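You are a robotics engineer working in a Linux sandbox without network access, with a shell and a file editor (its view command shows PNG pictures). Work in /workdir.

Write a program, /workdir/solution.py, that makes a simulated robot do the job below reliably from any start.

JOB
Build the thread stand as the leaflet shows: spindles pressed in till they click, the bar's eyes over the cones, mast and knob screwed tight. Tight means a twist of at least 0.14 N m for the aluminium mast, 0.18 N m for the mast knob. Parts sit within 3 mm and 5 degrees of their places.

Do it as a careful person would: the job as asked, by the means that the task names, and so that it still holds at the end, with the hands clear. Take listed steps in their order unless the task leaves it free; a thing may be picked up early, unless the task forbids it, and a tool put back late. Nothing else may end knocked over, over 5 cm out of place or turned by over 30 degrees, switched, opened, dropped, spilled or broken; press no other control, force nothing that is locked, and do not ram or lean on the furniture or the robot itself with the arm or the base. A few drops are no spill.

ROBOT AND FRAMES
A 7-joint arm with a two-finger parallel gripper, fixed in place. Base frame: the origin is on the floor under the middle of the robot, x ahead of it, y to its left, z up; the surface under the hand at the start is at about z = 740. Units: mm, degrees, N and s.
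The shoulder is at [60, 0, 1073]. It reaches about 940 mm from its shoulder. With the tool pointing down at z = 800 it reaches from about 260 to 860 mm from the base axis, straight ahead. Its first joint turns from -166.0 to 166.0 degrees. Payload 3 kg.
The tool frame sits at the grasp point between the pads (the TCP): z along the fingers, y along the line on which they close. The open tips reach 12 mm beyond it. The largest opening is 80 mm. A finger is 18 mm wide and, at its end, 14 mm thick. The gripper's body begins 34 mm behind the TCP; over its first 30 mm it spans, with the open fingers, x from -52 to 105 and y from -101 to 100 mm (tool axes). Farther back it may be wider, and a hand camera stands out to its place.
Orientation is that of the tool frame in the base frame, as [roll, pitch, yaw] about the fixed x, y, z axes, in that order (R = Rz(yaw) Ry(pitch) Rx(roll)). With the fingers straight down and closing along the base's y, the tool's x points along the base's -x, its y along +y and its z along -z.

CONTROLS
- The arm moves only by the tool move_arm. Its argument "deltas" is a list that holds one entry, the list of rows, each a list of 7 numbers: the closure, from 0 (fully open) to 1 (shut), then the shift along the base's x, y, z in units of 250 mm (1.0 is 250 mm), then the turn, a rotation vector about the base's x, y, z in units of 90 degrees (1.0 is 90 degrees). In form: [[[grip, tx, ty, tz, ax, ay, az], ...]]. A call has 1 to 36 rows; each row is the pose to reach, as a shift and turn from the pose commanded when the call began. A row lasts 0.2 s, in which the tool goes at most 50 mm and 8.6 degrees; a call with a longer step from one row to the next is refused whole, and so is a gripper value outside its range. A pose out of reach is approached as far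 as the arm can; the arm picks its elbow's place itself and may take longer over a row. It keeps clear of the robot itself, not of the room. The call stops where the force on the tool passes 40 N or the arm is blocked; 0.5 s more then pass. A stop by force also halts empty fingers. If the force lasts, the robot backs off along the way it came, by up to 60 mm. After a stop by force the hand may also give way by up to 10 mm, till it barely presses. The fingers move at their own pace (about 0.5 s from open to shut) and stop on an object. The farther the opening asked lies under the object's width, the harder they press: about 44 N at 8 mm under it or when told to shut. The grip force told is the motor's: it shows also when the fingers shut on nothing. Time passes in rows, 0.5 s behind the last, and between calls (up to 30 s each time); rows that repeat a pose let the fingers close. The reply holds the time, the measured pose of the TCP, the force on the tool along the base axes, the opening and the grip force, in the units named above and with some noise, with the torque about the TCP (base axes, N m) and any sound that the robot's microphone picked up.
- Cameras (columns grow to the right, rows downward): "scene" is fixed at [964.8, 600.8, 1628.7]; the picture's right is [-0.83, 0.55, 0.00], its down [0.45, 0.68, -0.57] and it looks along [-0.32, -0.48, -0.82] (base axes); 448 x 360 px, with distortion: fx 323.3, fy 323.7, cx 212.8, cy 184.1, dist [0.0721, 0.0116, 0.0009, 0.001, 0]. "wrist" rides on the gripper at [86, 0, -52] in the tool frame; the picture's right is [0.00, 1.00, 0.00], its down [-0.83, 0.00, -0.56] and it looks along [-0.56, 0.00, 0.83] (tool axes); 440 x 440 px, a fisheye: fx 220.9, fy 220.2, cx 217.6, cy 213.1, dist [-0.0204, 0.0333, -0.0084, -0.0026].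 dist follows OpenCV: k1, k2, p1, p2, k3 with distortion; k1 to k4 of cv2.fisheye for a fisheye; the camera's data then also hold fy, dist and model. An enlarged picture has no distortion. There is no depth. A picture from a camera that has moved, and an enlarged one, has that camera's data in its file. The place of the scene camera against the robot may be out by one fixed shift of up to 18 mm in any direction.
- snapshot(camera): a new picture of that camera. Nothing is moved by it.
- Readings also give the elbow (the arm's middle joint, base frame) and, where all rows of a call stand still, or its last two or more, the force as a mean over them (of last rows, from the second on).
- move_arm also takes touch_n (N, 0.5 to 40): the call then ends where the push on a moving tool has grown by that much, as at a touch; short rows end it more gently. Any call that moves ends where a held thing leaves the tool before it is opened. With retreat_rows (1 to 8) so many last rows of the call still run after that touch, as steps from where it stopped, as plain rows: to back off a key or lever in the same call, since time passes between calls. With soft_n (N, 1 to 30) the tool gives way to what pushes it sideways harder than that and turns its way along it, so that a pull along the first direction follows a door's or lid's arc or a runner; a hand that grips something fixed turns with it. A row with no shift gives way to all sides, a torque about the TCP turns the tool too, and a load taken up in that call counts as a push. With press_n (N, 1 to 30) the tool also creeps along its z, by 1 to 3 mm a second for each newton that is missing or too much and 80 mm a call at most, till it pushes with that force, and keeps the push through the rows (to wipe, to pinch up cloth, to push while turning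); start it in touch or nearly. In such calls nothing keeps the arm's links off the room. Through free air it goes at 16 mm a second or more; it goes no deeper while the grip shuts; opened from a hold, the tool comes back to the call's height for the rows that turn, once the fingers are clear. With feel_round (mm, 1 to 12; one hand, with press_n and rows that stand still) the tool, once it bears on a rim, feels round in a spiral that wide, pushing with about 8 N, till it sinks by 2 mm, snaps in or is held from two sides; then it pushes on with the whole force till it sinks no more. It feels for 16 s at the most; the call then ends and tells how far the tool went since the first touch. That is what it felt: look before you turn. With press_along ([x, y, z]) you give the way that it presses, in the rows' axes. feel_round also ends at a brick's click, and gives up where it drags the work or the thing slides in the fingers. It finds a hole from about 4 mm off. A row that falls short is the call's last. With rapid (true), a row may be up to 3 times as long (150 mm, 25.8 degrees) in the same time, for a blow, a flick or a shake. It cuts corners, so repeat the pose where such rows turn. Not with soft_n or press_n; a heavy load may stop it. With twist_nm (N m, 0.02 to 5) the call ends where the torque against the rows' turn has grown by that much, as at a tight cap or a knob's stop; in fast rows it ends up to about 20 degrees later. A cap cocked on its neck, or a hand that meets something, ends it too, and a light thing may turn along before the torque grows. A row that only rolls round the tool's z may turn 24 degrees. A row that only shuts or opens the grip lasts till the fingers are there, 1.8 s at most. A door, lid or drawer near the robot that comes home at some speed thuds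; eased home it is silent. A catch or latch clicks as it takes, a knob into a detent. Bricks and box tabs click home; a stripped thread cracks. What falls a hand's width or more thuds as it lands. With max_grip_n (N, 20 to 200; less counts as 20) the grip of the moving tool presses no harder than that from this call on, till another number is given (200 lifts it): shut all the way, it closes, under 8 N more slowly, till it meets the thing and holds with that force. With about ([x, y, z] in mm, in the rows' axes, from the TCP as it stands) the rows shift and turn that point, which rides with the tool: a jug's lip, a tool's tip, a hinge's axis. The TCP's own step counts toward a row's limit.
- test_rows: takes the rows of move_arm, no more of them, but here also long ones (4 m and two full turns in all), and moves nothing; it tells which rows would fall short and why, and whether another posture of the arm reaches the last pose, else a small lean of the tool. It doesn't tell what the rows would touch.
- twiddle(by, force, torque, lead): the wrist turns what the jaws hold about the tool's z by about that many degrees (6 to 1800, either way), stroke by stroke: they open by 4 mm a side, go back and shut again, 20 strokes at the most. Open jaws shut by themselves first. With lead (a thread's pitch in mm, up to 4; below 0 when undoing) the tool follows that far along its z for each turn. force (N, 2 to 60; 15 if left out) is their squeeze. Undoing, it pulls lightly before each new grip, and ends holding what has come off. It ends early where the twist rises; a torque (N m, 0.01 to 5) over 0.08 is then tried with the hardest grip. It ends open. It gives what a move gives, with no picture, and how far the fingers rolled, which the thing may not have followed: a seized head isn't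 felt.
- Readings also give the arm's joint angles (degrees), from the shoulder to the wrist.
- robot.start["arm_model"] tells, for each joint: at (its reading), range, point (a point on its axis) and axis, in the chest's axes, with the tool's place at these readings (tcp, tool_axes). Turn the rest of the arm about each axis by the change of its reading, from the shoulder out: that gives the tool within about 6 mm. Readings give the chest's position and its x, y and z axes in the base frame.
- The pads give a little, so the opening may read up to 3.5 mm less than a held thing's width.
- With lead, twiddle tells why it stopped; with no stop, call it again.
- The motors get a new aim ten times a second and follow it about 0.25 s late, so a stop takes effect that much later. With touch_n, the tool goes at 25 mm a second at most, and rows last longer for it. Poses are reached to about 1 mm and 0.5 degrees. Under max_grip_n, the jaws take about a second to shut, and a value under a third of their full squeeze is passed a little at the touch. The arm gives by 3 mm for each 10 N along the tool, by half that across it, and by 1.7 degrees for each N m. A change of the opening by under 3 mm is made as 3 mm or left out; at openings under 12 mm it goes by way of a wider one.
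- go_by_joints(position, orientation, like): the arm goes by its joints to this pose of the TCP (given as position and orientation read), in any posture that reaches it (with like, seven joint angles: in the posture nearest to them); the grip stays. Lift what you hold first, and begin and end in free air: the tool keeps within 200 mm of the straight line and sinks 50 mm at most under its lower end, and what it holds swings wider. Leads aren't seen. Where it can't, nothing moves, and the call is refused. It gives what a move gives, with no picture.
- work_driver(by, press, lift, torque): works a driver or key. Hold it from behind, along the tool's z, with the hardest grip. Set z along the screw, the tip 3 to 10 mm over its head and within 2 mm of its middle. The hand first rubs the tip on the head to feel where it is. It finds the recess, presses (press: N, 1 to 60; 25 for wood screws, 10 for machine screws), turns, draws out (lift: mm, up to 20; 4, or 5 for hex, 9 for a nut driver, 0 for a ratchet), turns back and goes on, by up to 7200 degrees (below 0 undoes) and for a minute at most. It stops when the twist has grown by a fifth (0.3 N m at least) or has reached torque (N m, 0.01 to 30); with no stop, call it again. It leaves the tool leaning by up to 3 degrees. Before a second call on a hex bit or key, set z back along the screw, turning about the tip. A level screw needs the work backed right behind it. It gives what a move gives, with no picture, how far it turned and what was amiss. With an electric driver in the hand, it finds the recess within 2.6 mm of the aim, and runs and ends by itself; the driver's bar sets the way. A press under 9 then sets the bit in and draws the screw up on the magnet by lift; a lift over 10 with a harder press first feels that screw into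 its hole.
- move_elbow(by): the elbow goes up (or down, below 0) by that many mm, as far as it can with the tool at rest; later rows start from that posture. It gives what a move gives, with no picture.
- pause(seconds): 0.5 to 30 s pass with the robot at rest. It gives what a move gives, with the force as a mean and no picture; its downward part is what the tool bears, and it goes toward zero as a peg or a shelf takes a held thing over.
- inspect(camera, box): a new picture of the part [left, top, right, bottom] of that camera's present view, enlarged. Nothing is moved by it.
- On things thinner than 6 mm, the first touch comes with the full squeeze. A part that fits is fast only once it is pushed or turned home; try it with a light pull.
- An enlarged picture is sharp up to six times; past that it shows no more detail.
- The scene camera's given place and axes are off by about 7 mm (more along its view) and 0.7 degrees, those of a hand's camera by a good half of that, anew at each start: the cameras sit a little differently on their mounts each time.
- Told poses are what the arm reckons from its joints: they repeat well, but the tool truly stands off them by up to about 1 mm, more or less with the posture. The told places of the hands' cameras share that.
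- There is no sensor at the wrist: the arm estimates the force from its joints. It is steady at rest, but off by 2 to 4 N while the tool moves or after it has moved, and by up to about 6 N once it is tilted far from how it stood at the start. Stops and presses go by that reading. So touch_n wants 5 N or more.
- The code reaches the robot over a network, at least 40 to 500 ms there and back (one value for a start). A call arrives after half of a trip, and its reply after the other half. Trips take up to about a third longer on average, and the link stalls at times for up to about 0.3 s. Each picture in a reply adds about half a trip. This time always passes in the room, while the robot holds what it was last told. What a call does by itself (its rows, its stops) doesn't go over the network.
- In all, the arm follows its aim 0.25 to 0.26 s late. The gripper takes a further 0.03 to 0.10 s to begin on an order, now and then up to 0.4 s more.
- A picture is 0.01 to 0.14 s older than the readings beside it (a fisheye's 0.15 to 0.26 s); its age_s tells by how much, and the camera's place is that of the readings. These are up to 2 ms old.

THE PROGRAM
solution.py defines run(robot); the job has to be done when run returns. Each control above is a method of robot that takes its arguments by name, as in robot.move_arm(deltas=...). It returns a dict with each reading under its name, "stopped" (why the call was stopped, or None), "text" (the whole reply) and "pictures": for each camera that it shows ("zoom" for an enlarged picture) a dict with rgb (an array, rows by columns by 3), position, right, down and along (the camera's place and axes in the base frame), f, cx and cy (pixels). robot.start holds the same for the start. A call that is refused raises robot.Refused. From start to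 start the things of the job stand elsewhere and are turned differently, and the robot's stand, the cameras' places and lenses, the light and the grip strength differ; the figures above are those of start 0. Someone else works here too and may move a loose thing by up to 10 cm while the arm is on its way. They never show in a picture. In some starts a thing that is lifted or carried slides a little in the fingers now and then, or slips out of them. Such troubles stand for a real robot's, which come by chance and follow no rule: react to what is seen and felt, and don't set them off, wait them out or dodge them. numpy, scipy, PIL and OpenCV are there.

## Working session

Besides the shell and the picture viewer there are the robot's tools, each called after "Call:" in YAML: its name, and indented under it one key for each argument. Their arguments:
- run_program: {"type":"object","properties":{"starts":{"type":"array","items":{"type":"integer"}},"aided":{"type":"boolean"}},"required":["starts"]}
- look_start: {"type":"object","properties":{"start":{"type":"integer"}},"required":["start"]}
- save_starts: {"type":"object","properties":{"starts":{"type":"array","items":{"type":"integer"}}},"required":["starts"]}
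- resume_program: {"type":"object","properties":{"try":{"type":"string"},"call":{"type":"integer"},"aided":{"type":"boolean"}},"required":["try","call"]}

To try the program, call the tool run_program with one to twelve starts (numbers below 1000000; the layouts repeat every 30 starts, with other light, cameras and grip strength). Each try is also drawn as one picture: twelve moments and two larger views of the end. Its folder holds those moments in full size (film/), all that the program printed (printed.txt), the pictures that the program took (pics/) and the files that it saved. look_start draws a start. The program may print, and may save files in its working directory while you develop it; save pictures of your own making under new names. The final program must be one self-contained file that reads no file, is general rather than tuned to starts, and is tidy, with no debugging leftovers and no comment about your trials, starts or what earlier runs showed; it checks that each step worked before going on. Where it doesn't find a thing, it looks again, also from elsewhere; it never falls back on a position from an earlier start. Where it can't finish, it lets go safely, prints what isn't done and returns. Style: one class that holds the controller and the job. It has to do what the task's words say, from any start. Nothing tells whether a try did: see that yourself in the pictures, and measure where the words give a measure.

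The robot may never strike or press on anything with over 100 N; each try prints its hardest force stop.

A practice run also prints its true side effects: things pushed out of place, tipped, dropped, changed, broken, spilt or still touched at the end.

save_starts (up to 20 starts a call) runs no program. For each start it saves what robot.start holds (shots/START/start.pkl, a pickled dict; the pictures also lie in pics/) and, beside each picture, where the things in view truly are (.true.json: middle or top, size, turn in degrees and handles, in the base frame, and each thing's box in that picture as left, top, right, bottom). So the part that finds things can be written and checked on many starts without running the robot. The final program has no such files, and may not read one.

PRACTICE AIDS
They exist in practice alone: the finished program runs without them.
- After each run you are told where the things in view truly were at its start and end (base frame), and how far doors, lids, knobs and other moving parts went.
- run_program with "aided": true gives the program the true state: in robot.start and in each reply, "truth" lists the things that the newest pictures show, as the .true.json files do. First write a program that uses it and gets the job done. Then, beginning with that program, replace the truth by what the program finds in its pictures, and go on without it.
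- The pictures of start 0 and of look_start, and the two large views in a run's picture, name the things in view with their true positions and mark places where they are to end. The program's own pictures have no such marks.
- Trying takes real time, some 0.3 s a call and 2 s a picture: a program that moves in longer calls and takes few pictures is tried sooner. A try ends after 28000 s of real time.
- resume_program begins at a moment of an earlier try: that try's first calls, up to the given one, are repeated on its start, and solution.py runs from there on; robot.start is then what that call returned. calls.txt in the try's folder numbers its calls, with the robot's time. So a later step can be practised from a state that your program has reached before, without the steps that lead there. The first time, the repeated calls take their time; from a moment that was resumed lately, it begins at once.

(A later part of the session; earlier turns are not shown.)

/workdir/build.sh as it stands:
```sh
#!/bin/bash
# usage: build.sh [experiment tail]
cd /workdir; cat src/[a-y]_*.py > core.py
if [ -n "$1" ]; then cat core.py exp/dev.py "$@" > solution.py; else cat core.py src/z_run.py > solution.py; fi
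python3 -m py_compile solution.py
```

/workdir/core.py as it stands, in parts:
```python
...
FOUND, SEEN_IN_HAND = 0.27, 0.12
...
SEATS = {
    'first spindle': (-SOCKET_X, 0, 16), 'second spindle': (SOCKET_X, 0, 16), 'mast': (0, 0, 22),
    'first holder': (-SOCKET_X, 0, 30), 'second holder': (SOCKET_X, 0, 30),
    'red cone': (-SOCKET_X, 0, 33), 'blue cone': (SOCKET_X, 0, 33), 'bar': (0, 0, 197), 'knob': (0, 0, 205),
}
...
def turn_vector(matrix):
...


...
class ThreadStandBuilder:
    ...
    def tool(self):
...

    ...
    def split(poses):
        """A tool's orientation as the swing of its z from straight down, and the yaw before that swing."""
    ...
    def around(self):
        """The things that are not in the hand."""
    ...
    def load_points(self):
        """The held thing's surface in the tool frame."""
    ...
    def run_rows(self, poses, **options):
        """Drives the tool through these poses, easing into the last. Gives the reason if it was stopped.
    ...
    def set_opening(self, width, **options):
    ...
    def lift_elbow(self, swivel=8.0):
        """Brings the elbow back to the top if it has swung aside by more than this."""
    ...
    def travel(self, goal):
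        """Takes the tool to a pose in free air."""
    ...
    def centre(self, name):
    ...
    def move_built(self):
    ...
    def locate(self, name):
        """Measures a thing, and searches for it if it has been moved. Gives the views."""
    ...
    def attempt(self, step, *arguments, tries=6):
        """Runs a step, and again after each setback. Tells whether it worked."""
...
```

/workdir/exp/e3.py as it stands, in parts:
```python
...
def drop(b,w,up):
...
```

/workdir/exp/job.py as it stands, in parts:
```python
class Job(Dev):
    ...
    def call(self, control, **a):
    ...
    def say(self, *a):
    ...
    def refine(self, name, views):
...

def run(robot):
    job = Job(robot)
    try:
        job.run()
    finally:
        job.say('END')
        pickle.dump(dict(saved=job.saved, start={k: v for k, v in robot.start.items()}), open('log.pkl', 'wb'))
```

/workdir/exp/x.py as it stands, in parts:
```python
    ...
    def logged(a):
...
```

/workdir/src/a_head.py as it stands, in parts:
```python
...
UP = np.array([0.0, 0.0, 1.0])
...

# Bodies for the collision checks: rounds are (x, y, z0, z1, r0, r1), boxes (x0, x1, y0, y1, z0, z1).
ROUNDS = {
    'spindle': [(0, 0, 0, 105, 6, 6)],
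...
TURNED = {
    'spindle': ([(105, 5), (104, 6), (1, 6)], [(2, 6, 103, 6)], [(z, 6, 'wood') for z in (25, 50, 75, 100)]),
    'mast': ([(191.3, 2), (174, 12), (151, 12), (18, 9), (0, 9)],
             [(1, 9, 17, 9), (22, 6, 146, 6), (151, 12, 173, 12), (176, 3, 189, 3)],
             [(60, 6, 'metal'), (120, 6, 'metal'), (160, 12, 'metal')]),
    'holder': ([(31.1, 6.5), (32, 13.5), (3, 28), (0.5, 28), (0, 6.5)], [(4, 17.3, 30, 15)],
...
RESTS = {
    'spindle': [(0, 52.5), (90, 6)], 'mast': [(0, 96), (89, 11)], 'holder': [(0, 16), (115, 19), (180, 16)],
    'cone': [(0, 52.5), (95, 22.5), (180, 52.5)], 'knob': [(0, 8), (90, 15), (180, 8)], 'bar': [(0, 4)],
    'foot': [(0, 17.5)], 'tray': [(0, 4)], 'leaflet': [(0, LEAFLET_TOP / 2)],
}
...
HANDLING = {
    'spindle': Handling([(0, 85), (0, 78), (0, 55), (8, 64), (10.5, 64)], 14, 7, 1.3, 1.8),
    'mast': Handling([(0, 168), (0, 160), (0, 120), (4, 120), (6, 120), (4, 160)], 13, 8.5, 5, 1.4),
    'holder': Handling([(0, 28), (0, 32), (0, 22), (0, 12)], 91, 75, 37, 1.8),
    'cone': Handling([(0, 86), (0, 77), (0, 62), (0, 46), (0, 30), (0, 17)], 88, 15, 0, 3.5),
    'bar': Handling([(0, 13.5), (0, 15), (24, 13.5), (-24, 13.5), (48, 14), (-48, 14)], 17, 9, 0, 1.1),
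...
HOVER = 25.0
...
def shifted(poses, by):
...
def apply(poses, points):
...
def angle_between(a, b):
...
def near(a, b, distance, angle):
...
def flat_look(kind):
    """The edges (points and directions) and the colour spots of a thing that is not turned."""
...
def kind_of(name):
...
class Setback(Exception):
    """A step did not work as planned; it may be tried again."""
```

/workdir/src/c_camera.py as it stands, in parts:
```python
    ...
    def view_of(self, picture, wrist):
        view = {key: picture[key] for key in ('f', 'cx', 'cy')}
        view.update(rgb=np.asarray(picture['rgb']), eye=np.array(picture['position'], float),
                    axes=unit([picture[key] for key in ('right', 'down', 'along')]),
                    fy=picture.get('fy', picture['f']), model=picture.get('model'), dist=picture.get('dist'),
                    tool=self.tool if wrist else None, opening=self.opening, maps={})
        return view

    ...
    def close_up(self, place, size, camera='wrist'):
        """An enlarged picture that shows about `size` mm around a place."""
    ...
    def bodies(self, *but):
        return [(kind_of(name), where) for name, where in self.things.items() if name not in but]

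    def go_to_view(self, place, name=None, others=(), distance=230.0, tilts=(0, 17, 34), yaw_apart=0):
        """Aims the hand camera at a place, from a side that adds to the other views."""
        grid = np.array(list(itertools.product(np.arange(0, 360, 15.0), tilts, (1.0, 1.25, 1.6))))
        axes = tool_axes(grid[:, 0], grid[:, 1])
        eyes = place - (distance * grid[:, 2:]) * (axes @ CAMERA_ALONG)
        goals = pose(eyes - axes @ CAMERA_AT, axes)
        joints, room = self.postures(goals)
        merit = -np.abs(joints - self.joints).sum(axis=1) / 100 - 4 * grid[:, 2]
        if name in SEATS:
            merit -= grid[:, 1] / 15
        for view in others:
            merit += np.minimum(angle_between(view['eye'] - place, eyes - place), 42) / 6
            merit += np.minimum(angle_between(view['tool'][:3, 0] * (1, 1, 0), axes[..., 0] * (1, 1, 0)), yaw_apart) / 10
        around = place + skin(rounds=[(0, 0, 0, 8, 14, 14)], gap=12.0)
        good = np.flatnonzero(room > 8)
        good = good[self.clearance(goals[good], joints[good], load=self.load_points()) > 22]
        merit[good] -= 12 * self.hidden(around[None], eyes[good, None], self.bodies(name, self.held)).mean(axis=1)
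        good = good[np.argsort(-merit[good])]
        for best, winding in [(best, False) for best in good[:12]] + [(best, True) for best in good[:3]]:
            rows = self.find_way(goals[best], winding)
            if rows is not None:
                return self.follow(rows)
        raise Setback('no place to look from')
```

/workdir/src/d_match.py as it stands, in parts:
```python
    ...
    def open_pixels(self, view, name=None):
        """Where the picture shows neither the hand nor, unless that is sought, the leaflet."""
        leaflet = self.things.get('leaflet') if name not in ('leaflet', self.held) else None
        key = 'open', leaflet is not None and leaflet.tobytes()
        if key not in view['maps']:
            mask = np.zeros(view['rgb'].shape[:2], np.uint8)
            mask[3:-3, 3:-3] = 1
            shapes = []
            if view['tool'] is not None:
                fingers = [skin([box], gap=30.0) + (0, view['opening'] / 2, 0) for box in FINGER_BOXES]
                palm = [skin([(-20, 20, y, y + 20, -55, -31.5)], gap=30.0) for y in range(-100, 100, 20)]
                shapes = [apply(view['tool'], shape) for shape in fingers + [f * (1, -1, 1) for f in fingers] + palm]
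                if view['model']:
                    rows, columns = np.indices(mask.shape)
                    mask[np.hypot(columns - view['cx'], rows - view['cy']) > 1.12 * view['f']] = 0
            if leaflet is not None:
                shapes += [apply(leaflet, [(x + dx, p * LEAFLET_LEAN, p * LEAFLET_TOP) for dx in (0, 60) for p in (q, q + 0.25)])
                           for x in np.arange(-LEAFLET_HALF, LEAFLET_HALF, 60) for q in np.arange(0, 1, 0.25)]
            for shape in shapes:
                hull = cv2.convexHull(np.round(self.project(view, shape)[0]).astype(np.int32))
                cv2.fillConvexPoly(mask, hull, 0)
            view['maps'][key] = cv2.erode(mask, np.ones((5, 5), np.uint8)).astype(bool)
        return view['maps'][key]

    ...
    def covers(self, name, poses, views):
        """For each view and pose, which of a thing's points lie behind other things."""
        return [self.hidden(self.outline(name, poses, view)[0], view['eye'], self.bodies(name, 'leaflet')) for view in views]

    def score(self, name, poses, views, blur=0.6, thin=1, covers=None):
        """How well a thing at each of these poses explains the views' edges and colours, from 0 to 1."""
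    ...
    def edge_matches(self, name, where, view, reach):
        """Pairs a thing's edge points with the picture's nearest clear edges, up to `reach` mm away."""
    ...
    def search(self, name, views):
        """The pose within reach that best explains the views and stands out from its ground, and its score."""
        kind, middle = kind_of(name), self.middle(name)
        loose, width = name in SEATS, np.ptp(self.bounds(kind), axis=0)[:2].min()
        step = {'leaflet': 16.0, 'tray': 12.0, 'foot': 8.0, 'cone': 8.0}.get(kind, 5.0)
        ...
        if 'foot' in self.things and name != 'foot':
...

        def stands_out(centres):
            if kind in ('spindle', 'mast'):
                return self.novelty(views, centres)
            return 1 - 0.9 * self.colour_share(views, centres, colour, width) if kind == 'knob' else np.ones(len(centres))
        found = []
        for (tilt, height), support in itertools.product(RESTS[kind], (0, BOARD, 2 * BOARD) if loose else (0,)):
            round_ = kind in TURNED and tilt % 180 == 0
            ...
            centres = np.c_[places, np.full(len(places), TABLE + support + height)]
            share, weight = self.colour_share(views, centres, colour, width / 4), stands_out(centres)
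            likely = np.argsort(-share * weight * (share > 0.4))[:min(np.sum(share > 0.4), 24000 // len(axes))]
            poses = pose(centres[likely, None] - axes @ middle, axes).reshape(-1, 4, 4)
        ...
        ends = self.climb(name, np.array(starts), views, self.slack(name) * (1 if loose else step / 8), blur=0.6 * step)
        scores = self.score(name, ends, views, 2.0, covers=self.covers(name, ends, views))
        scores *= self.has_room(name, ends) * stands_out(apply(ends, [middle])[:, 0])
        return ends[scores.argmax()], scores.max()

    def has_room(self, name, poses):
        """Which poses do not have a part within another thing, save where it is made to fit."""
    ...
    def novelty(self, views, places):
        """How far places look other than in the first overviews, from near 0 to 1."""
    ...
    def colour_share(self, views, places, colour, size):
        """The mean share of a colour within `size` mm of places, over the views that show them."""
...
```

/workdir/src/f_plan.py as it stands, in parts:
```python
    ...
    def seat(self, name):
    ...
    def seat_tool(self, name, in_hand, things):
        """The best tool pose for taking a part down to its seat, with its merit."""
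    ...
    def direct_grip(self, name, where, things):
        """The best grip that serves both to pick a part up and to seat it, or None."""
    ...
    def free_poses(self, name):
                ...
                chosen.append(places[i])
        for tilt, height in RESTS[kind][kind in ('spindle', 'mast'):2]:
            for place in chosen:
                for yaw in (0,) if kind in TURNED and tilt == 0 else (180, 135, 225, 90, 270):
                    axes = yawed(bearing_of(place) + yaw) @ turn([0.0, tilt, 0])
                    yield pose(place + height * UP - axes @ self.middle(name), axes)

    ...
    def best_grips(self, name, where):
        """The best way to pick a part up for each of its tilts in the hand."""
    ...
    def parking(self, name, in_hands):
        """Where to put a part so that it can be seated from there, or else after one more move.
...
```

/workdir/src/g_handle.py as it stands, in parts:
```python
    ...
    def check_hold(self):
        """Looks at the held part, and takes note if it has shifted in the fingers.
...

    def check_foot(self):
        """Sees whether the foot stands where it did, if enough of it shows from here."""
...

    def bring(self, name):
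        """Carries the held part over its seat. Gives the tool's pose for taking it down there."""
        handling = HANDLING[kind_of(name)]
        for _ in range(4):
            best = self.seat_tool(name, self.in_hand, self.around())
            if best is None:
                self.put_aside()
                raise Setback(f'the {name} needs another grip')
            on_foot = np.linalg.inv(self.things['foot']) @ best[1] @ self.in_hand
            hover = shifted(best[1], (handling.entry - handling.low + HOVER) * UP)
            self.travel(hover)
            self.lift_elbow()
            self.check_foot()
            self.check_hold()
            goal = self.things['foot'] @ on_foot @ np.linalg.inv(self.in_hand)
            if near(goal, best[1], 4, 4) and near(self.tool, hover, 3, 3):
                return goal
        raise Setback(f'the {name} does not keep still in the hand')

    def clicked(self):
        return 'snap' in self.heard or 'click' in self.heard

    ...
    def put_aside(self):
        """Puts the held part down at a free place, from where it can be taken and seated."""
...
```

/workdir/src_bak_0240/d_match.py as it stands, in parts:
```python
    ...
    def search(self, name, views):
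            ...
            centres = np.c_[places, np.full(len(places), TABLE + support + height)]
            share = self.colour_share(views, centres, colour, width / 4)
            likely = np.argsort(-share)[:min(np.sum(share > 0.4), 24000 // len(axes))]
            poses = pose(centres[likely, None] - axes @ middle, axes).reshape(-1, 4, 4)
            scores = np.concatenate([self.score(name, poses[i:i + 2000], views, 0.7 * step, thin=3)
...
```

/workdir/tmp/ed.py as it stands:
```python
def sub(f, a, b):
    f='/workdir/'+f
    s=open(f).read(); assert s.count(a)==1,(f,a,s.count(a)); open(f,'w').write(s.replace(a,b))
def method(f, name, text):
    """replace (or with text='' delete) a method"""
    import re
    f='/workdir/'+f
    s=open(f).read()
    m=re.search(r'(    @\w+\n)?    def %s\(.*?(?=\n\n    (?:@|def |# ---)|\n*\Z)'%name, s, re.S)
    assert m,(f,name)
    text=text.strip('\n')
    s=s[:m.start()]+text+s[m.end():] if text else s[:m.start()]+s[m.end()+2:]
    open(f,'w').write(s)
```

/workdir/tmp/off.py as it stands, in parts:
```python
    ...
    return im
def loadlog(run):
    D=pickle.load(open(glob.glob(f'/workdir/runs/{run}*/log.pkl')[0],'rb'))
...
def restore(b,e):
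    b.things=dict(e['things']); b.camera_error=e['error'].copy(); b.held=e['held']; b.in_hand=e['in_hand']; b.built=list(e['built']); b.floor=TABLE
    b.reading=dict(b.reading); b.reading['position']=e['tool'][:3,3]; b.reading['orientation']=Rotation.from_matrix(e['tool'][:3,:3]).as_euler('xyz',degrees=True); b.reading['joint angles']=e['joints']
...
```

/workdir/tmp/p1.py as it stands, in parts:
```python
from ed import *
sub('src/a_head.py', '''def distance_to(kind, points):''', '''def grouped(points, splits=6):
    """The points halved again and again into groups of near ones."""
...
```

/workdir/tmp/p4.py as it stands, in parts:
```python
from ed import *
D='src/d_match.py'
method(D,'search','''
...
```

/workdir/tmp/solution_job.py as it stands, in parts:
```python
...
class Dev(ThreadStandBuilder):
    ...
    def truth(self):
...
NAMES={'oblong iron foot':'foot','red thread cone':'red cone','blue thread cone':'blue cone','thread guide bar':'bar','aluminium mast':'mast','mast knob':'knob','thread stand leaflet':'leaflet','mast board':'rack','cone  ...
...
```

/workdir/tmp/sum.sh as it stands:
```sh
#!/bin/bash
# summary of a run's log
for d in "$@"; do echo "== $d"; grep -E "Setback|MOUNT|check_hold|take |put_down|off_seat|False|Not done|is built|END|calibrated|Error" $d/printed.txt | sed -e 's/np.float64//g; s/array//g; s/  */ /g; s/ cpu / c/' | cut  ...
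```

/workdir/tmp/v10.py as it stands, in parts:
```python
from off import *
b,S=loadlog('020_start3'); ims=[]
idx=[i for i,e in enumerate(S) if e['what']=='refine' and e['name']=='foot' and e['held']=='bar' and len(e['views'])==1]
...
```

View /workdir/tmp/a.png

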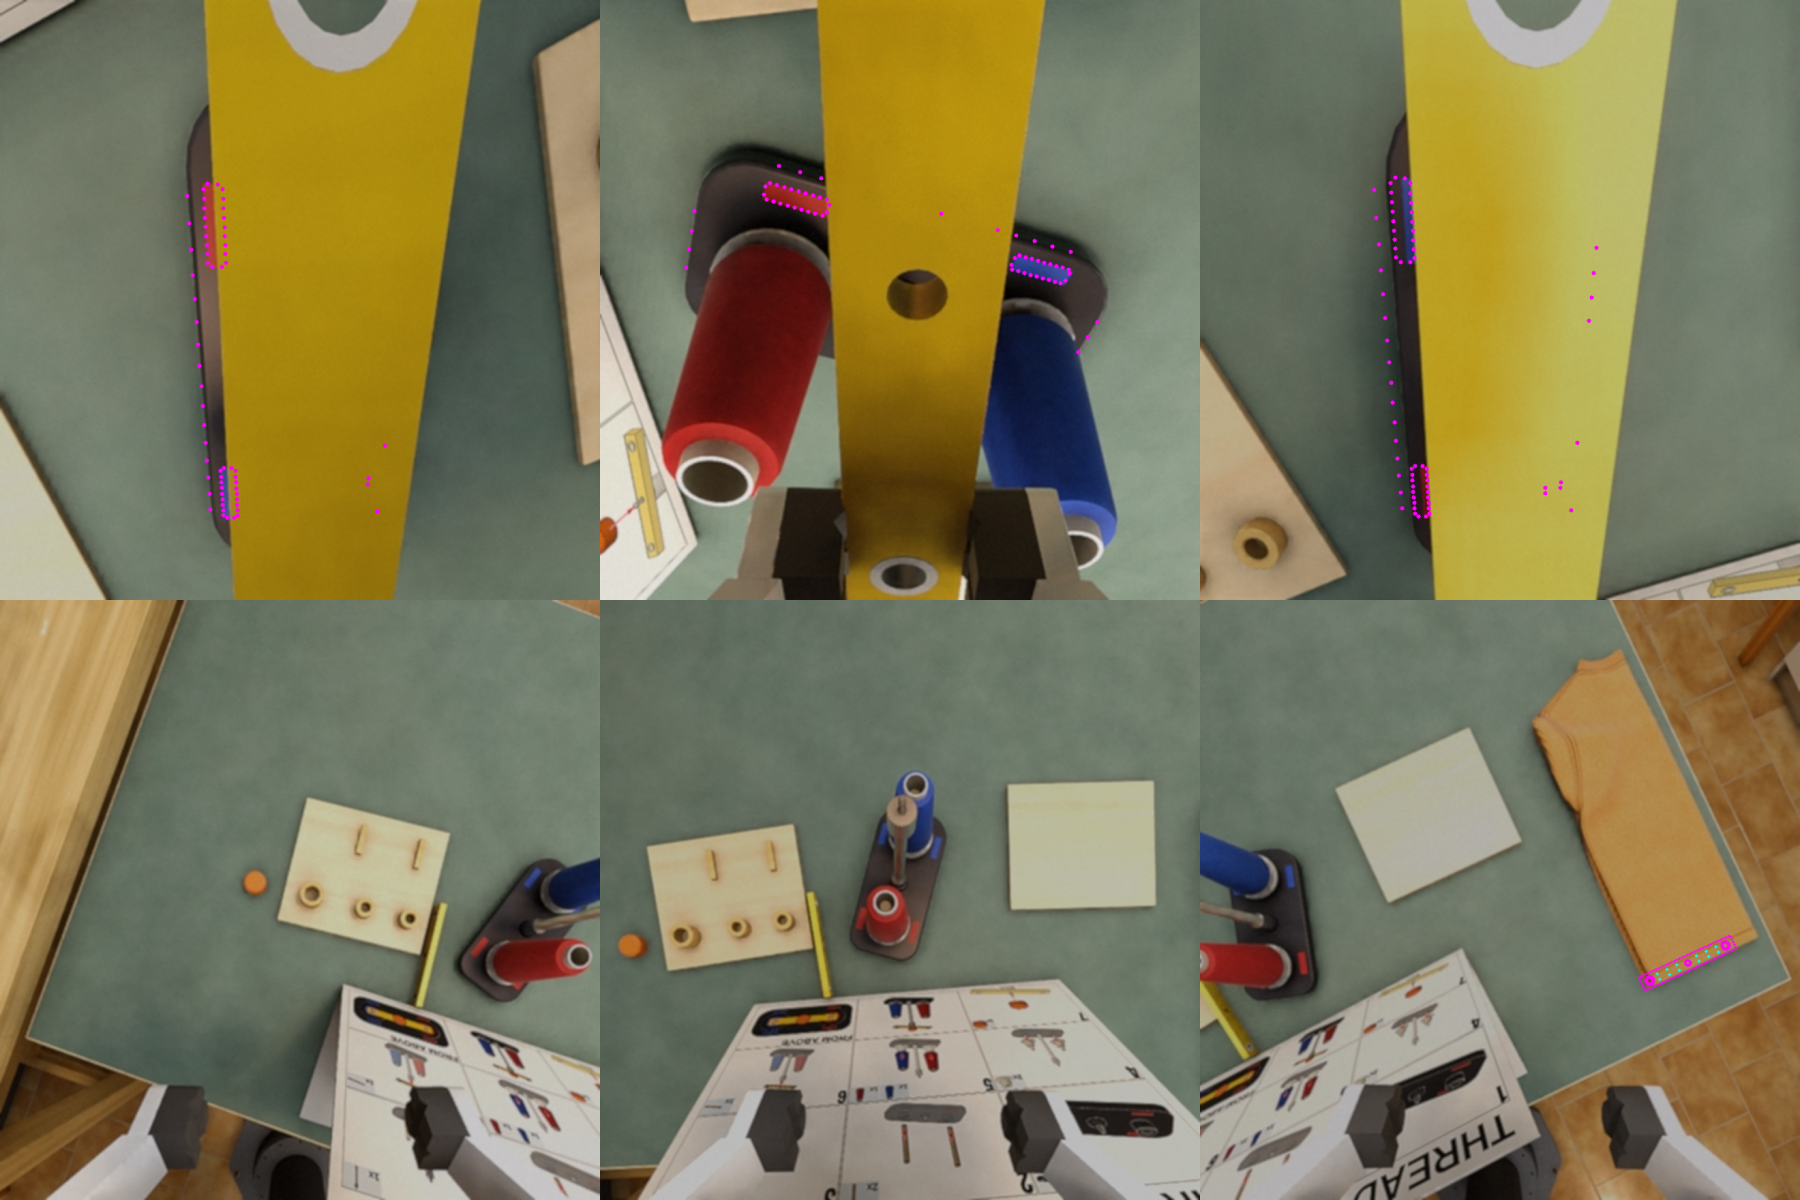

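```bash
cd /workdir
cat > tmp/e.py <<'EOF'
from ed import *
sub('src/c_camera.py',"opening=self.opening, maps={})","opening=self.opening, load=self.load_points(), maps={})")
sub('src/d_match.py','''        """Where the picture shows neither the hand nor, unless that is sought, the leaflet."""
        leaflet = self.things.get('leaflet') if name not in ('leaflet', self.held) else None
        key = 'open', leaflet is not None and leaflet.tobytes()
''','''        """Where the picture shows neither the hand nor, unless they are sought, its load or the leaflet."""
        in_hand = name is not None and name == self.held
        leaflet = None if in_hand or name == 'leaflet' else self.things.get('leaflet')
        key = 'open', in_hand, leaflet is not None and leaflet.tobytes()
''')
sub('src/d_match.py',"""                shapes = [apply(view['tool'], shape) for shape in fingers + [f * (1, -1, 1) for f in fingers] + palm]
""","""                load = [] if in_hand or view['load'] is None else [view['load']]
                shapes = [apply(view['tool'], shape) for shape in fingers + [f * (1, -1, 1) for f in fingers] + palm + load]
""")
sub('src/d_match.py',"view['eye'], self.bodies(name, 'leaflet')) for view in views]","view['eye'], self.bodies(name, 'leaflet')) for view in views]")
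sub('src/c_camera.py',"for name, where in self.things.items() if name not in but]","for name, where in self.around().items() if name not in but]")
sub('src/c_camera.py',"self.bodies(name, self.held)","self.bodies(name)")
sub('src/d_match.py',"self.bodies(name, self.held)","self.bodies(name)")
method('src/g_handle.py','check_foot','''
    def foot_in_place(self):
        """Sees whether the foot stands where it did, if enough of it shows from here."""
        view, before = self.close_up(self.centre('foot'), 230), self.things['foot']
        shown = self.edge_matches('foot', before, view, 1.0)
        if not shown or len(shown[0]) < 0.3 * len(flat_look('foot')[0]):
            return True
        return self.refine('foot', [view]) and near(self.things['foot'], before, 2, 1.5)
''')
method('src/g_handle.py','bring','''
    def bring(self, name):
        """Carries the held part over its seat. Gives the tool's pose for taking it down there."""
        handling, located = HANDLING[kind_of(name)], False
        for _ in range(5):
            best = self.seat_tool(name, self.in_hand, self.around())
            if best is None:
                self.put_aside()
                raise Setback(f'the {name} needs another grip')
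            on_foot = np.linalg.inv(self.things['foot']) @ best[1] @ self.in_hand
            self.travel(shifted(best[1], (handling.entry - handling.low + HOVER) * UP))
            self.lift_elbow()
            if not located and not self.foot_in_place():
                located = bool(self.locate('foot'))
                continue
            self.check_hold()
            goal = self.things['foot'] @ on_foot @ np.linalg.inv(self.in_hand)
            if near(goal, best[1], 4, 4):
                return goal
        raise Setback(f'the {name} does not keep still in the hand')
''')
sub('src/f_plan.py',"""        for tilt, height in RESTS[kind][kind in ('spindle', 'mast'):2]:
            for place in chosen:
                for yaw in (0,) if kind in TURNED and tilt == 0 else (180, 135, 225, 90, 270):
""","""        for tilt, height in RESTS[kind][kind in ('spindle', 'mast'):2]:
            cradles = apply(things['rack'], [CRADLE]) if kind == 'knob' and tilt and 'rack' in things else ()
            for place in (*cradles, *chosen):
                for yaw in (0,) if kind in TURNED and tilt == 0 else (180, 135, 225, 90, 270, 45, 315, 0):
""")
sub('src/a_head.py',"\n# Bodies for the collision","# The rack's empty mast socket holds the knob on its rim, high enough for turning it over.\nCRADLE = (62, 45, 26)\n\n# Bodies for the collision")
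EOF
cd tmp && python3 e.py && cd .. && ./build.sh exp/job.py && sed -i "s/^def loadlog(run):/def loadlog(run):\n    b,S=loadlog0(run)\n    for e in S:\n        for v in e['views']: v.setdefault('load',None if not e['held'] else apply(e['in_hand'],b.skin_of(e['held'])))\n    return b,S\ndef loadlog0(run):/" tmp/off.py && sed -i "s/b.floor=TABLE$/b.floor=TABLE; b.calibrated=True/" tmp/off.py && cd tmp && cat > k1.py <<'EOF'
from off import *
b,S=loadlog('020_start4'); e=[e for e in S if e['name']=='knob'][-1]; restore(b,e)
b.overviews=[e for e in S if e['what']=='survey'][-1]['views']
n='knob'; t=time.time()
g=b.best_grips(n,b.things[n]); print(time.time()-t,[(round(m,1),round(angle_between(ih[:3,2],-UP)),np.linalg.inv(ih)[:3,3].round(),round(ih[0,2],2)) for m,_,ih in g])
p=b.parking(n,[x[2] for x in g]); print(time.time()-t,p)
if p:
    w=p[1]@g[p[0]][2]; print(w, b.split(p[1])); b.things[n]=w; print(b.direct_grip(n,w,b.things))
b,S=loadlog('020_start3')
for i in (56,57,84):
    e=S[i]; restore(b,e); v=e['views'][0]; m=b.edge_matches('foot',b.things['foot'],v,1.0); print(m and len(m[0]))
EOF
python3 k1.py
```

```text
0.688812255859375 [(np.float64(-4.0), 135, array([-0., -0., -2.]), np.float64(-0.71)), (np.float64(-6.3), 155, array([-0., -0., -2.]), np.float64(0.42))]
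3.7699408531188965 [1, array([[ -0.38,   0.42,  -0.82, 320.99],
       [  0.18,   0.91,   0.38, 670.69],
       [  0.91,   0.  ,  -0.42, 781.  ],
       [  0.  ,   0.  ,   0.  ,   1.  ]])]
[[ -0.    -0.42  -0.91 319.18]
 [  0.    -0.91   0.42 671.53]
 [ -1.     0.     0.   781.  ]
 [  0.     0.     0.     1.  ]] (array([27.27, 59.  , -0.  ]), np.float64(155.19483707048764))
(np.float64(61.986267204691956), array([[  0.53,  -0.42,   0.73, 305.56],
       [ -0.25,  -0.91,  -0.34, 677.82],
       [  0.81,  -0.  ,  -0.59, 781.  ],
       [  0.  ,   0.  ,   0.  ,   1.  ]]), array([[ 0.81,  0.  , -0.59,  8.82],
       [-0.  , -1.  , -0.  , -0.  ],
       [-0.59, -0.  , -0.81, 12.14],
       [ 0.  ,  0.  ,  0.  ,  1.  ]]))
34
53
38
```

```bash
cd /workdir && python3 - <<'EOF'
s=open('exp/job.py').read()
s=s[:s.index('def run(robot):')]+'''def logged(job, *a):
    import contextlib
    with open('full.txt', 'w', buffering=1) as f, contextlib.redirect_stdout(f):
        try:
            job.run(*a)
        except Exception:
            import traceback; traceback.print_exc(file=f)
        finally:
            job.say('END')
            pickle.dump(dict(saved=job.saved, start={k: v for k, v in job.robot.start.items()}), open('log.pkl', 'wb'))
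    lines = [l.strip()[:70] for l in open('full.txt') if l.startswith(('Setback', 'Not done', 'The thread', 'Traceback', 'RESULT')) or 'Error' in l]
    out = []
    for l in lines:
        if 'left the tool' in l or 'stopped on the way: stopped in row' in l: l = 'stop on way' + l[42:]
        if not out or out[-1] != l: out.append(l)
    print(' | '.join(out).replace('Setback: ', '')[-900:])


def run(robot):
    logged(Job(robot))
'''
open('exp/job.py','w').write(s)
open('exp/drop.py','w').write('''

class Dropper(Job):
    """Lets each part fall once on its way to the seat."""
    due = False
    def __init__(self, robot, parts=SEATS):
        super().__init__(robot)
        self.to_drop = set(parts); self.rng = np.random.default_rng()
    def bring(self, name):
        self.due = name in self.to_drop; self.to_drop.discard(name)
        return super().bring(name)
    def follow(self, rows):
        if not (self.due and self.held and len(rows) > 3):
            return super().follow(rows)
        self.due = False
        k = int(self.rng.integers(1, len(rows) - 1))
        if k > 12: self.run_rows(rows[:k - 10], max_grip_n=200)
        chunk = rows[k - 10 if k > 12 else 0:k + 2]
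        cl = np.full(len(chunk), 1.0); cl[-2:] = max(0, 1 - (self.opening + 30) / 80)
        d = np.c_[cl, (chunk - self.aim)[:, :3, 3] / 250, turn_vector(chunk[:, :3, :3] @ self.aim[:3, :3].T) / 90]
        self.call('move_arm', deltas=[d.tolist()]); self.aim = chunk[-1]
        self.set_opening(0); self.call('pause', seconds=3)
        k = kind_of(self.held)
        self.say('DROPPED', self.held, 'from', rows[len(rows) and min(len(rows) - 1, 0) or 0, :3, 3] * 0 + self.tool[:3, 3], [(t['centre'], t['yaw']) for t in self.truth() if kind_of(NAMES.get(t['name'], '?')) == k])
        raise Setback('injected')
    def run(self):
        needs = {'first holder': 'first spindle', 'second holder': 'second spindle', 'red cone': 'first holder', 'blue cone': 'second holder', 'bar': 'mast', 'knob': 'bar'}
        if self.attempt(self.prepare):
            for name in SEATS:
                self.attempt(self.make_ready, name, tries=2)
            for name in SEATS:
                if name in needs and needs[name] not in self.built: continue
                if self.attempt(self.mount, name):
                    self.built.append(name); self.move_built()
                else:
                    print('RESULT failed', name)
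                    if self.held: self.attempt(self.put_aside, tries=1)
            self.attempt(self.finish, tries=2)
        print('RESULT missing', [name for name in SEATS if name not in self.built])


def run(robot):
    logged(Dropper(robot))
''')
EOF
sed -i "s/if not out or out\[-1\] != l: out.append(l)/if l not in out[-3:] and 'injected' not in l: out.append(l)/" exp/job.py
sed -i 's#\$d/printed.txt#$(ls $d/full.txt 2>/dev/null || echo $d/printed.txt)#; s/Setback|MOUNT/DROPPED|RESULT|search|Setback|MOUNT/' tmp/sum.sh
cat > tmp/e.py <<'EOF'
from ed import *
sub('src/d_match.py',"""        def stands_out(centres):
            if kind in ('spindle', 'mast'):
                return self.novelty(views, centres)
            return 1 - 0.9 * self.colour_share(views, centres, colour, width) if kind == 'knob' else np.ones(len(centres))
""","""        def stands_out(centres):
            weight = 1 - 0.9 * self.colour_share(views, centres, colour, max(width, 30)) * (kind in ('knob', 'bar'))
            if kind in ('spindle', 'mast'):
                return self.novelty(views, centres)
            return weight
""")
EOF
./build.sh exp/job.py exp/drop.py
```

```text
(no output)
```

```bash
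cd /workdir && cat > tmp/e.py <<'EOF'
from ed import *
sub('src/d_match.py',"""            share, weight = self.colour_share(views, centres, colour, width / 4), stands_out(centres)
""","""            share = self.colour_share(views, centres, colour, width / 4)
            weight = stands_out(centres) * (1 + self.novelty(views, centres))
""")
sub('src/d_match.py',"""        scores = self.score(name, ends, views, 2.0, covers=self.covers(name, ends, views))
        scores *= self.has_room(name, ends) * stands_out(apply(ends, [middle])[:, 0])
        return ends[scores.argmax()], scores.max()
""","""        centres = apply(ends, [middle])[:, 0]
        scores = self.score(name, ends, views, 2.0, covers=self.covers(name, ends, views))
        scores *= self.has_room(name, ends) * stands_out(centres)
        best = np.argmax(scores * (1 + self.novelty(views, centres)) + (scores > FOUND))
        return ends[best], scores[best]
""")
sub('src/d_match.py','''"""The pose within reach that best explains the views and stands out from its ground, and its score."""''','''"""The pose within reach that best explains the views, and its score. Places that have changed come first."""''')
EOF
cd tmp && python3 e.py && cd .. && ./build.sh exp/job.py exp/drop.py
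```

```text
(no output)
```

Call:
run_program:
  starts: [9,10,11]
  aided: true

```text
start 9: the program did not end by itself; ended at 1176 s after 509 calls; force stops 0; side effects: none; picture: runs/021_start9/film.png
truly, at the start (base frame, mm): oblong iron foot middle [645.0, 47.0, 757.0], turned -57.0 degrees; cone holder middle [688.0, -284.0, 764.0], turned 89.0 degrees; red thread cone middle [495.0, -244.0, 762.0], turned -83.0 degrees; cone holder middle [721.0, -188.0, 764.0], turned -71.0 degrees; blue thread cone middle [596.0, -130.0, 800.0], turned 126.0 degrees; thread guide bar middle [721.0, 300.0, 760.0], turned 90.0 degrees; wooden spindle middle [631.0, 255.0, 800.0], turned 90.0 degrees; wooden spindle middle [631.0, 315.0, 800.0], turned 90.0 degrees; aluminium mast middle [631.0, 387.0, 844.0], turned 90.0 degrees; mast knob middle [541.0, 268.0, 748.0], turned 176.0 degrees; thread stand leaflet middle [407.0, 26.0, 873.0], turned 88.0 degrees; orange t-shirt middle [555.0, -444.0, 746.0], its own corners (two of the hem, then the upper outer ends) [[327.0, -366.0, 742.0], [329.0, -371.0, 756.0], [656.0, -448.0, 749.0], [667.0, -466.0, 748.0]], the middle of its top edge [759.0, -528.0, 749.0], 47% lying open
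truly, at the end (base frame, mm): oblong iron foot middle [645.0, 47.0, 757.0], turned -57.0 degrees; cone holder middle [688.0, -284.0, 764.0], turned 89.0 degrees; red thread cone middle [495.0, -244.0, 762.0], turned -83.0 degrees; cone holder middle [795.0, -16.0, 756.0], turned -66.0 degrees; blue thread cone middle [596.0, -130.0, 800.0], turned 126.0 degrees; thread guide bar middle [721.0, 300.0, 760.0], turned 90.0 degrees; wooden spindle middle [425.0, 376.0, 746.0], turned 41.0 degrees; wooden spindle middle [676.0, -1.0, 809.0], turned 116.0 degrees; aluminium mast middle [664.0, 427.0, 755.0], turned 174.0 degrees; mast knob middle [541.0, 268.0, 748.0], turned 176.0 degrees; cone board middle [666.0, -216.0, 744.0], turned 89.0 degrees; thread stand leaflet middle [406.0, 26.0, 873.0], turned 88.0 degrees; mast board middle [676.0, 325.0, 754.0], turned 90.0 degrees; orange t-shirt middle [555.0, -444.0, 746.0], its own corners (two of the hem, then the upper outer ends) [[327.0, -366.0, 742.0], [329.0, -371.0, 756.0], [656.0, -448.0, 749.0], [667.0, -466.0, 748.0]], the middle of its top edge [759.0, -528.0, 749.0], 47% lying open

start 10: the program ran to its end; ended at 221 s after 99 calls; force stops 0; side effects: cone spindle0 is still touched; picture: runs/021_start10/film.png
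truly, at the start (base frame, mm): oblong iron foot middle [709.0, -14.0, 757.0], turned 15.0 degrees; cone holder middle [523.0, -316.0, 756.0], turned -146.0 degrees; red thread cone middle [688.0, -351.0, 800.0], turned 39.0 degrees; cone holder middle [736.0, -188.0, 760.0], turned 108.0 degrees; blue thread cone middle [520.0, -141.0, 762.0], turned -123.0 degrees; thread guide bar middle [723.0, 199.0, 760.0], turned 96.0 degrees; wooden spindle middle [639.0, 145.0, 800.0], turned 96.0 degrees; wooden spindle middle [632.0, 205.0, 800.0], turned 96.0 degrees; aluminium mast middle [625.0, 276.0, 844.0], turned 96.0 degrees; mast knob middle [528.0, 219.0, 748.0], turned -145.0 degrees; thread stand leaflet middle [367.0, -95.0, 873.0], turned 91.0 degrees
truly, at the end (base frame, mm): oblong iron foot middle [709.0, -14.0, 757.0], turned 15.0 degrees; red thread cone middle [688.0, -351.0, 800.0], turned 39.0 degrees; cone holder middle [736.0, -188.0, 760.0], turned 108.0 degrees; blue thread cone middle [401.0, -425.0, 763.0], turned 147.0 degrees; thread guide bar middle [723.0, 199.0, 760.0], turned 96.0 degrees; wooden spindle middle [653.0, -30.0, 848.0], turned 123.0 degrees; wooden spindle middle [632.0, 205.0, 800.0], turned 96.0 degrees; aluminium mast middle [625.0, 276.0, 844.0], turned 96.0 degrees; mast knob middle [528.0, 219.0, 748.0], turned -145.0 degrees; mast board middle [676.0, 219.0, 754.0], turned 96.0 degrees; thread stand leaflet middle [367.0, -95.0, 873.0], turned 91.0 degrees; cone board middle [665.0, -310.0, 744.0], turned 90.0 degrees
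there is no place for the first spindle. | RESULT failed first spindle | RESULT failed second spindle | RESULT failed mast | there is no place for the first spindle. | RESULT missing ['first spindle', 'second spindle', 'mast', 'first hold

start 11: the program ran to its end; ended at 1573 s after 523 calls; force stops 0; side effects: none; picture: runs/021_start11/film.png
truly, at the start (base frame, mm): oblong iron foot middle [493.0, 446.0, 757.0], turned 180.0 degrees; cone holder middle [682.0, 131.0, 756.0], turned -152.0 degrees; red thread cone middle [560.0, 287.0, 792.0], turned -114.0 degrees; cone holder middle [694.0, 300.0, 764.0], turned 124.0 degrees; blue thread cone middle [809.0, 267.0, 800.0], turned -130.0 degrees; thread guide bar middle [406.0, 662.0, 760.0], turned 138.0 degrees; wooden spindle middle [378.0, 565.0, 800.0], turned 138.0 degrees; wooden spindle middle [334.0, 606.0, 800.0], turned 138.0 degrees; aluminium mast middle [281.0, 654.0, 844.0], turned 138.0 degrees; mast knob middle [291.0, 525.0, 748.0], turned -131.0 degrees; thread stand leaflet middle [332.0, 297.0, 873.0], turned 134.0 degrees
truly, at the end (base frame, mm): oblong iron foot middle [493.0, 446.0, 757.0], turned 180.0 degrees; cone holder middle [551.0, 445.0, 786.0], turned -140.0 degrees; red thread cone middle [551.0, 445.0, 825.0], turned 122.0 degrees; cone holder middle [694.0, 300.0, 764.0], turned 124.0 degrees; blue thread cone middle [809.0, 267.0, 800.0], turned -130.0 degrees; thread guide bar middle [494.0, 446.0, 941.0], turned 179.0 degrees; wooden spindle middle [364.0, 476.0, 756.0], turned 70.0 degrees; aluminium mast middle [493.0, 446.0, 858.0], turned 105.0 degrees; mast knob middle [493.0, 446.0, 953.0], turned -170.0 degrees; thread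 stand leaflet middle [329.0, 295.0, 873.0], turned 134.0 degrees; mast board middle [357.0, 646.0, 754.0], turned 138.0 degrees
the first spindle needs another grip. | the second spindle cannot be gripped. | RESULT failed second spindle | the mast cannot be gripped. | the fingers met something at the mast. | the mast has been moved. | no clear way. | the first holder has been moved. | RESULT missing ['second spindle', 'second holder', 'blue cone']
```

```bash
cd /workdir; ls runs/021_start9; W=180 tmp/sum.sh runs/021_start9 | head -70; tail -3 runs/021_start9/full.txt | cut -c1-200; tail -5 runs/021_start9/printed.txt | cut -c1-200
```

```text
calls.txt
film
film.png
full.txt
pics
printed.txt
solution.py
== runs/021_start9
[8s c1] search leaflet 0.32 (([404.48, 30.15, 863.68]), ([0., 0., 1.]))
[8s c2] search foot 0.51 (([645.52, 46.73, 756.29]), ([0., 0., 1.]))
[19s c4] search leaflet 0.49 (([406.99, 26.98, 872.08]), ([0., 0., 1.]))
[19s c5] search tray 0.74 (([676.54, 324.18, 738.21]), ([0., 0., 1.]))
[19s c5] search other tray 0.51 (([ 664.52, -216.69, 739.7 ]), ([0., 0., 1.]))
[19s c8] search first holder 0.57 (([ 686.86, -285.02, 759.73]), ([-0.02, 0.02, 1. ]))
[19s c11] search second holder 0.55 (([ 719.8 , -189.32, 761.27]), ([-0.03, 0.02, 1. ]))
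[19s c13] search red cone 0.55 (([ 494.66, -244.22, 760.17]), ([-1. , -0.08, -0.02]))
[19s c14] search blue cone 0.42 (([ 594.27, -129.67, 798.4 ]), ([ 0.01, -0.01, 1. ]))
[19s c16] search knob 0.66 (([541.69, 265.87, 747.68]), ([ 0.11, -0.04, 0.99]))
[56s c21] search tray 0.76 (([675.35, 324.63, 744. ]), ([0., 0., 1.]))
[56s c21] search other tray 0.7 (([ 665.1 , -215.53, 744. ]), ([0., 0., 1.]))
[56s c22] calibrated [-0.53 -0.01 -5.23 0.18 0.41 -0.16] at [644.57 46.74 757.5 ] tilt 0.0 yaw -57.2 err [-0.43 -0.26 0.5 ] true yaw -57.0
[56s c24] MOUNT first spindle
[70s c26] take first spindle point [ 0. -0. 85.] tilt 0.0 tool [630.64 255. 832.72] lean (([-0., -0., 0.]), (-110.13167510341133))
[92s c27] DROPPED first spindle from [615.9 122.4 880.7] [([630.0, 126.0, 762.0], 9.0), ([631.0, 315.0, 800.0], 90.0)]
Setback: injected.
[93s c27] MOUNT first spindle
[106s c31] search first spindle 0.63 (([629.9 , 126.04, 761.62]), ([-0.14, 0.99, -0.04]))
[120s c35] take first spindle point [10.5 -0. 64. ] tilt 48.0 tool [627.97 136.48 772.34] lean (([-41.84, -5.85, 0. ]), (-82.12584814513961))
[142s c37] check_hold first spindle shift [-2.89 0.41 -1.04] turn [-0.1 24.14 0.07] score 0.34 at [612.26 91.77 847.05] tilt 24.4 yaw -97.4 err [-0.74 -4.23 -0.95] true yaw -81.0
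[142s c41] put_down first spindle [459.74 335.63 746. ]
[156s c42] check_hold first spindle shift [ 1.74 -0.21 2.49] turn [ 0.01 -24.14 0.09] score 0.83 at [423.73 377.34 766.74] tilt 65.7 yaw -48.4 err [-0.27 -0.66 -1.26] true yaw -14.
Setback: the first spindle needs another grip.
[167s c42] MOUNT first spindle
[178s c44] take first spindle point [10.5 -0. 64. ] tilt 48.0 tool [417.3 383.42 756.42] lean (([-31.52, -27.66, 0. ]), (-48.64626244642673))
[205s c47] check_hold first spindle shift [-2.89 0.19 -1.14] turn [ 0. 23.23 -0.02] score 0.21 at [612.15 90.56 847.26] tilt 23.2 yaw -96.8 err [-0.85 -4.44 -0.74] true yaw -82.0
[205s c50] put_down first spindle [459.74 335.63 746. ]
[218s c52] check_hold first spindle shift [ 1.25 -0.21 3.03] turn [ -0.04 -23.14 0.09] score 0.85 at [423.48 376.63 766.04] tilt 66.9 yaw -48.2 err [-0.52 -0.37 -0.96] true yaw -14
Setback: the first spindle needs another grip.
[229s c52] MOUNT first spindle
[240s c54] take first spindle point [10.5 -0. 64. ] tilt 48.0 tool [417.13 383.83 756.24] lean (([-31.58, -27.77, 0. ]), (-48.53506353768145))
[269s c56] check_hold first spindle shift [-2.34 0.18 -0.69] turn [ 0.07 22.29 -0.08] score 0.2 at [612.34 90.3 846.81] tilt 22.5 yaw -96.5 err [-0.66 -4.7 -1.19] true yaw -82.0
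[269s c60] put_down first spindle [459.74 335.63 746. ]
[282s c61] check_hold first spindle shift [-2.35 -0.07 13.38] turn [ -0.11 -22.21 0.16] score 0.57 at [422.92 376.95 754.73] tilt 67.8 yaw -48.4 err [ -0.08 -0.05 -12.27] true yaw 
Setback: the first spindle needs another grip.
[293s c61] MOUNT first spindle
[304s c64] take first spindle point [10.5 -0. 64. ] tilt 48.0 tool [414.79 386.69 756.49] lean (([-31.96, -27.57, 0. ]), (-48.70115952024113))
[332s c66] check_hold first spindle shift [-2.99 0.37 -1.35] turn [-0.16 24.15 0.1 ] score 0.29 at [612.16 89.91 846.96] tilt 24.2 yaw -96.9 err [-0.84 -5.09 -0.04] true yaw -82.0
[332s c70] put_down first spindle [459.74 335.63 746. ]
[346s c71] check_hold first spindle shift [ 2.19 -0.37 2.46] turn [ -0.04 -24.19 0.24] score 0.86 at [423.99 376.79 767.74] tilt 65.8 yaw -48.9 err [-0.01 -0.21 -0.26] true yaw -16
Setback: the first spindle needs another grip.
[357s c71] MOUNT first spindle
[367s c73] take first spindle point [10.5 -0. 64. ] tilt 48.0 tool [417.44 382.69 756.2 ] lean (([-30.24, -27.21, 0. ]), (-48.03855487785787))
[396s c76] check_hold first spindle shift [-2.26 0.39 -0.6 ] turn [ 0.01 22.3 -0.03] score 0.28 at [612.08 90.74 846.87] tilt 22.3 yaw -96.8 err [-0.92 -4.26 -1.13] true yaw -82.0
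[396s c79] put_down first spindle [459.74 335.63 746. ]
[409s c80] check_hold first spindle shift [ 1.16 -0.26 3.04] turn [ -0.06 -22.14 0.11] score 0.83 at [423.53 377.4 766.19] tilt 67.9 yaw -49.1 err [-0.47 -0.6 -1.81] true yaw -14.0
Setback: the first spindle needs another grip.
RESULT failed first spindle
[420s c80] MOUNT second spindle
[430s c82] take second spindle point [ 0. -0. 85.] tilt 0.0 tool [630.56 314.94 833.15] lean (([ 0., -0., 0.]), (139.88156322813228))
[452s c82] DROPPED second spindle from [647.1 199.1 881.9] [([425.0, 376.0, 746.0], 41.0), ([669.0, 170.0, 746.0], 6.0)]
Setback: injected.
[453s c82] MOUNT second spindle
[470s c87] search second spindle 0.63 (([668.84, 172.18, 748.79]), ([-0.07, 0.99, -0.1 ]))
[484s c90] take second spindle point [10.5 -0. 64. ] tilt 60.0 tool [667.52 181.28 756.48] lean (([-29.93, -2.35, 0. ]), (-84.18035231187322))
[506s c92] check_hold second spindle shift [17.19 0.29 12.48] turn [ 0.05 50.57 -0.04] score 0.21 at [681.03 -11.9 822.44] tilt 50.7 yaw -62.4 err [ 5.03 -9.9 -25.56] true yaw -44.
[506s c96] put_down second spindle [792.72 94.48 746. ]
[516s c97] check_hold second spindle shift [ -5.61 -0.57 -21.23] turn [ -0.04 -41.05 0.04] score 0.54 at [732.93 139.51 784.63] tilt 49.0 yaw -29.9 err [ 1.93 -1.49 0.63] true yaw 
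Setback: the second spindle needs another grip.
[528s c97] MOUNT second spindle
[536s c99] take second spindle point [-10.5 -0. 64. ] tilt 75.0 tool [739.5 133.01 756.36] lean (([ -8.56, -12.28, 0. ]), (144.2671514135981))
[569s c101] refine foot False [0.01] at [645.25 46.53 757.5 ] tilt 0.0 yaw -57.3 err [ 0.25 -0.47 0.5 ] true yaw -57.0
[584s c103] check_hold second spindle shift [-0.86 0.2 -3.56] turn [ 0.03 -2.38 0.11] score 0.5 at [677.94 1.9 847.43] tilt 2.7 yaw -117.0 err [0.94 2.9 0.43] true yaw 92.0
Setback: the second spindle does not go into its place.
[611s c103] MOUNT second spindle
[613s c104] check_hold second spindle shift [-23.75 -0.1 8.27] turn [-0.07 40.82 -0.1 ] score 0.14 at [672.73 -9.67 830.15] tilt 40.9 yaw -112.4 err [ -2.27 -4.67 -20.85] true yaw 
[618s c105] check_hold second spindle shift [24. -0.05 12.82] turn [ -0.05 -37.88 -0.07] score 0.49 at [673.42 -9.4 862.68] tilt 38.0 yaw -112.1 err [ 0.42 1.6 -3.32] true yaw 120.
[622s c107] check_hold second spindle shift [ 0.45 -0.09 -3.69] turn [ 0.02 -3.03 0.07] score 0.47 at [678.16 2.06 848.27] tilt 3.1 yaw -117.2 err [ 1.16 3.06 -2.73] true yaw 108.0
  #507 move_arm  p[754.1, -102.3, 892.2] d[ 0.4  0.2 -0.2] F[0.0, 1.06, 1.42] T[-0.18, 0.05, 0.04] w46.0 g0.0 hardest press of base, trunk or arm so far: 40 N stops so far: 1
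  #508 move_arm  p[753.0, -60.3, 818.1] d[-0.3  0.1  0.3] F[-0.2, 0.0, -0.1] T[-0.05, -0.09, 0.25] w46.0 g0.0 hardest press of base, trunk or arm so far: 40 N stops so far: 1
  #509 inspect
```

```bash
cd /workdir && W=200 tmp/sum.sh runs/021_start10 | sed -n '/MOUNT first spindle/,$p' | head -16
```

```text
[120s c36] MOUNT first spindle
[133s c37] take first spindle point [ 0. -0. 85.] tilt 0.0 tool [638.07 145.17 832.82] lean (([ 0., -0., 0.]), (-53.95761124349844))
[152s c38] DROPPED first spindle from [645. 58.2 881.5] [([678.0, 52.0, 757.0], -153.0), ([632.0, 205.0, 800.0], 96.0)]
Setback: injected.
[153s c38] MOUNT first spindle
[165s c40] search leaflet 0.12 (([ 559.65, -174.85, 872.5 ]), ([0., 0., 1.]))
[165s c43] search first spindle 0.64 (([677.71, 52.07, 757.7 ]), ([-0.27, 0.95, -0.17]))
[197s c49] take first spindle point [ 8. -0. 64.] tilt 60.0 tool [675.24 65.25 761.2 ] lean (([-43.28, -2.24, 0. ]), (-73.27051273933712))
[220s c51] check_hold first spindle shift [-0.48 -0.08 0.59] turn [-0.04 9.9 0.06] score 0.44 at [652.54 -30.07 846.66] tilt 10.2 yaw -89.8 err [-0.46 -0.07 -1.34] true yaw 123.0
Setback: there is no place for the first spindle.
[220s c55] MOUNT first spindle
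Setback: there is no place for the first spindle.
[220s c58] MOUNT first spindle
Setback: there is no place for the first spindle.
[220s c62] MOUNT first spindle
Setback: there is no place for the first spindle.
```

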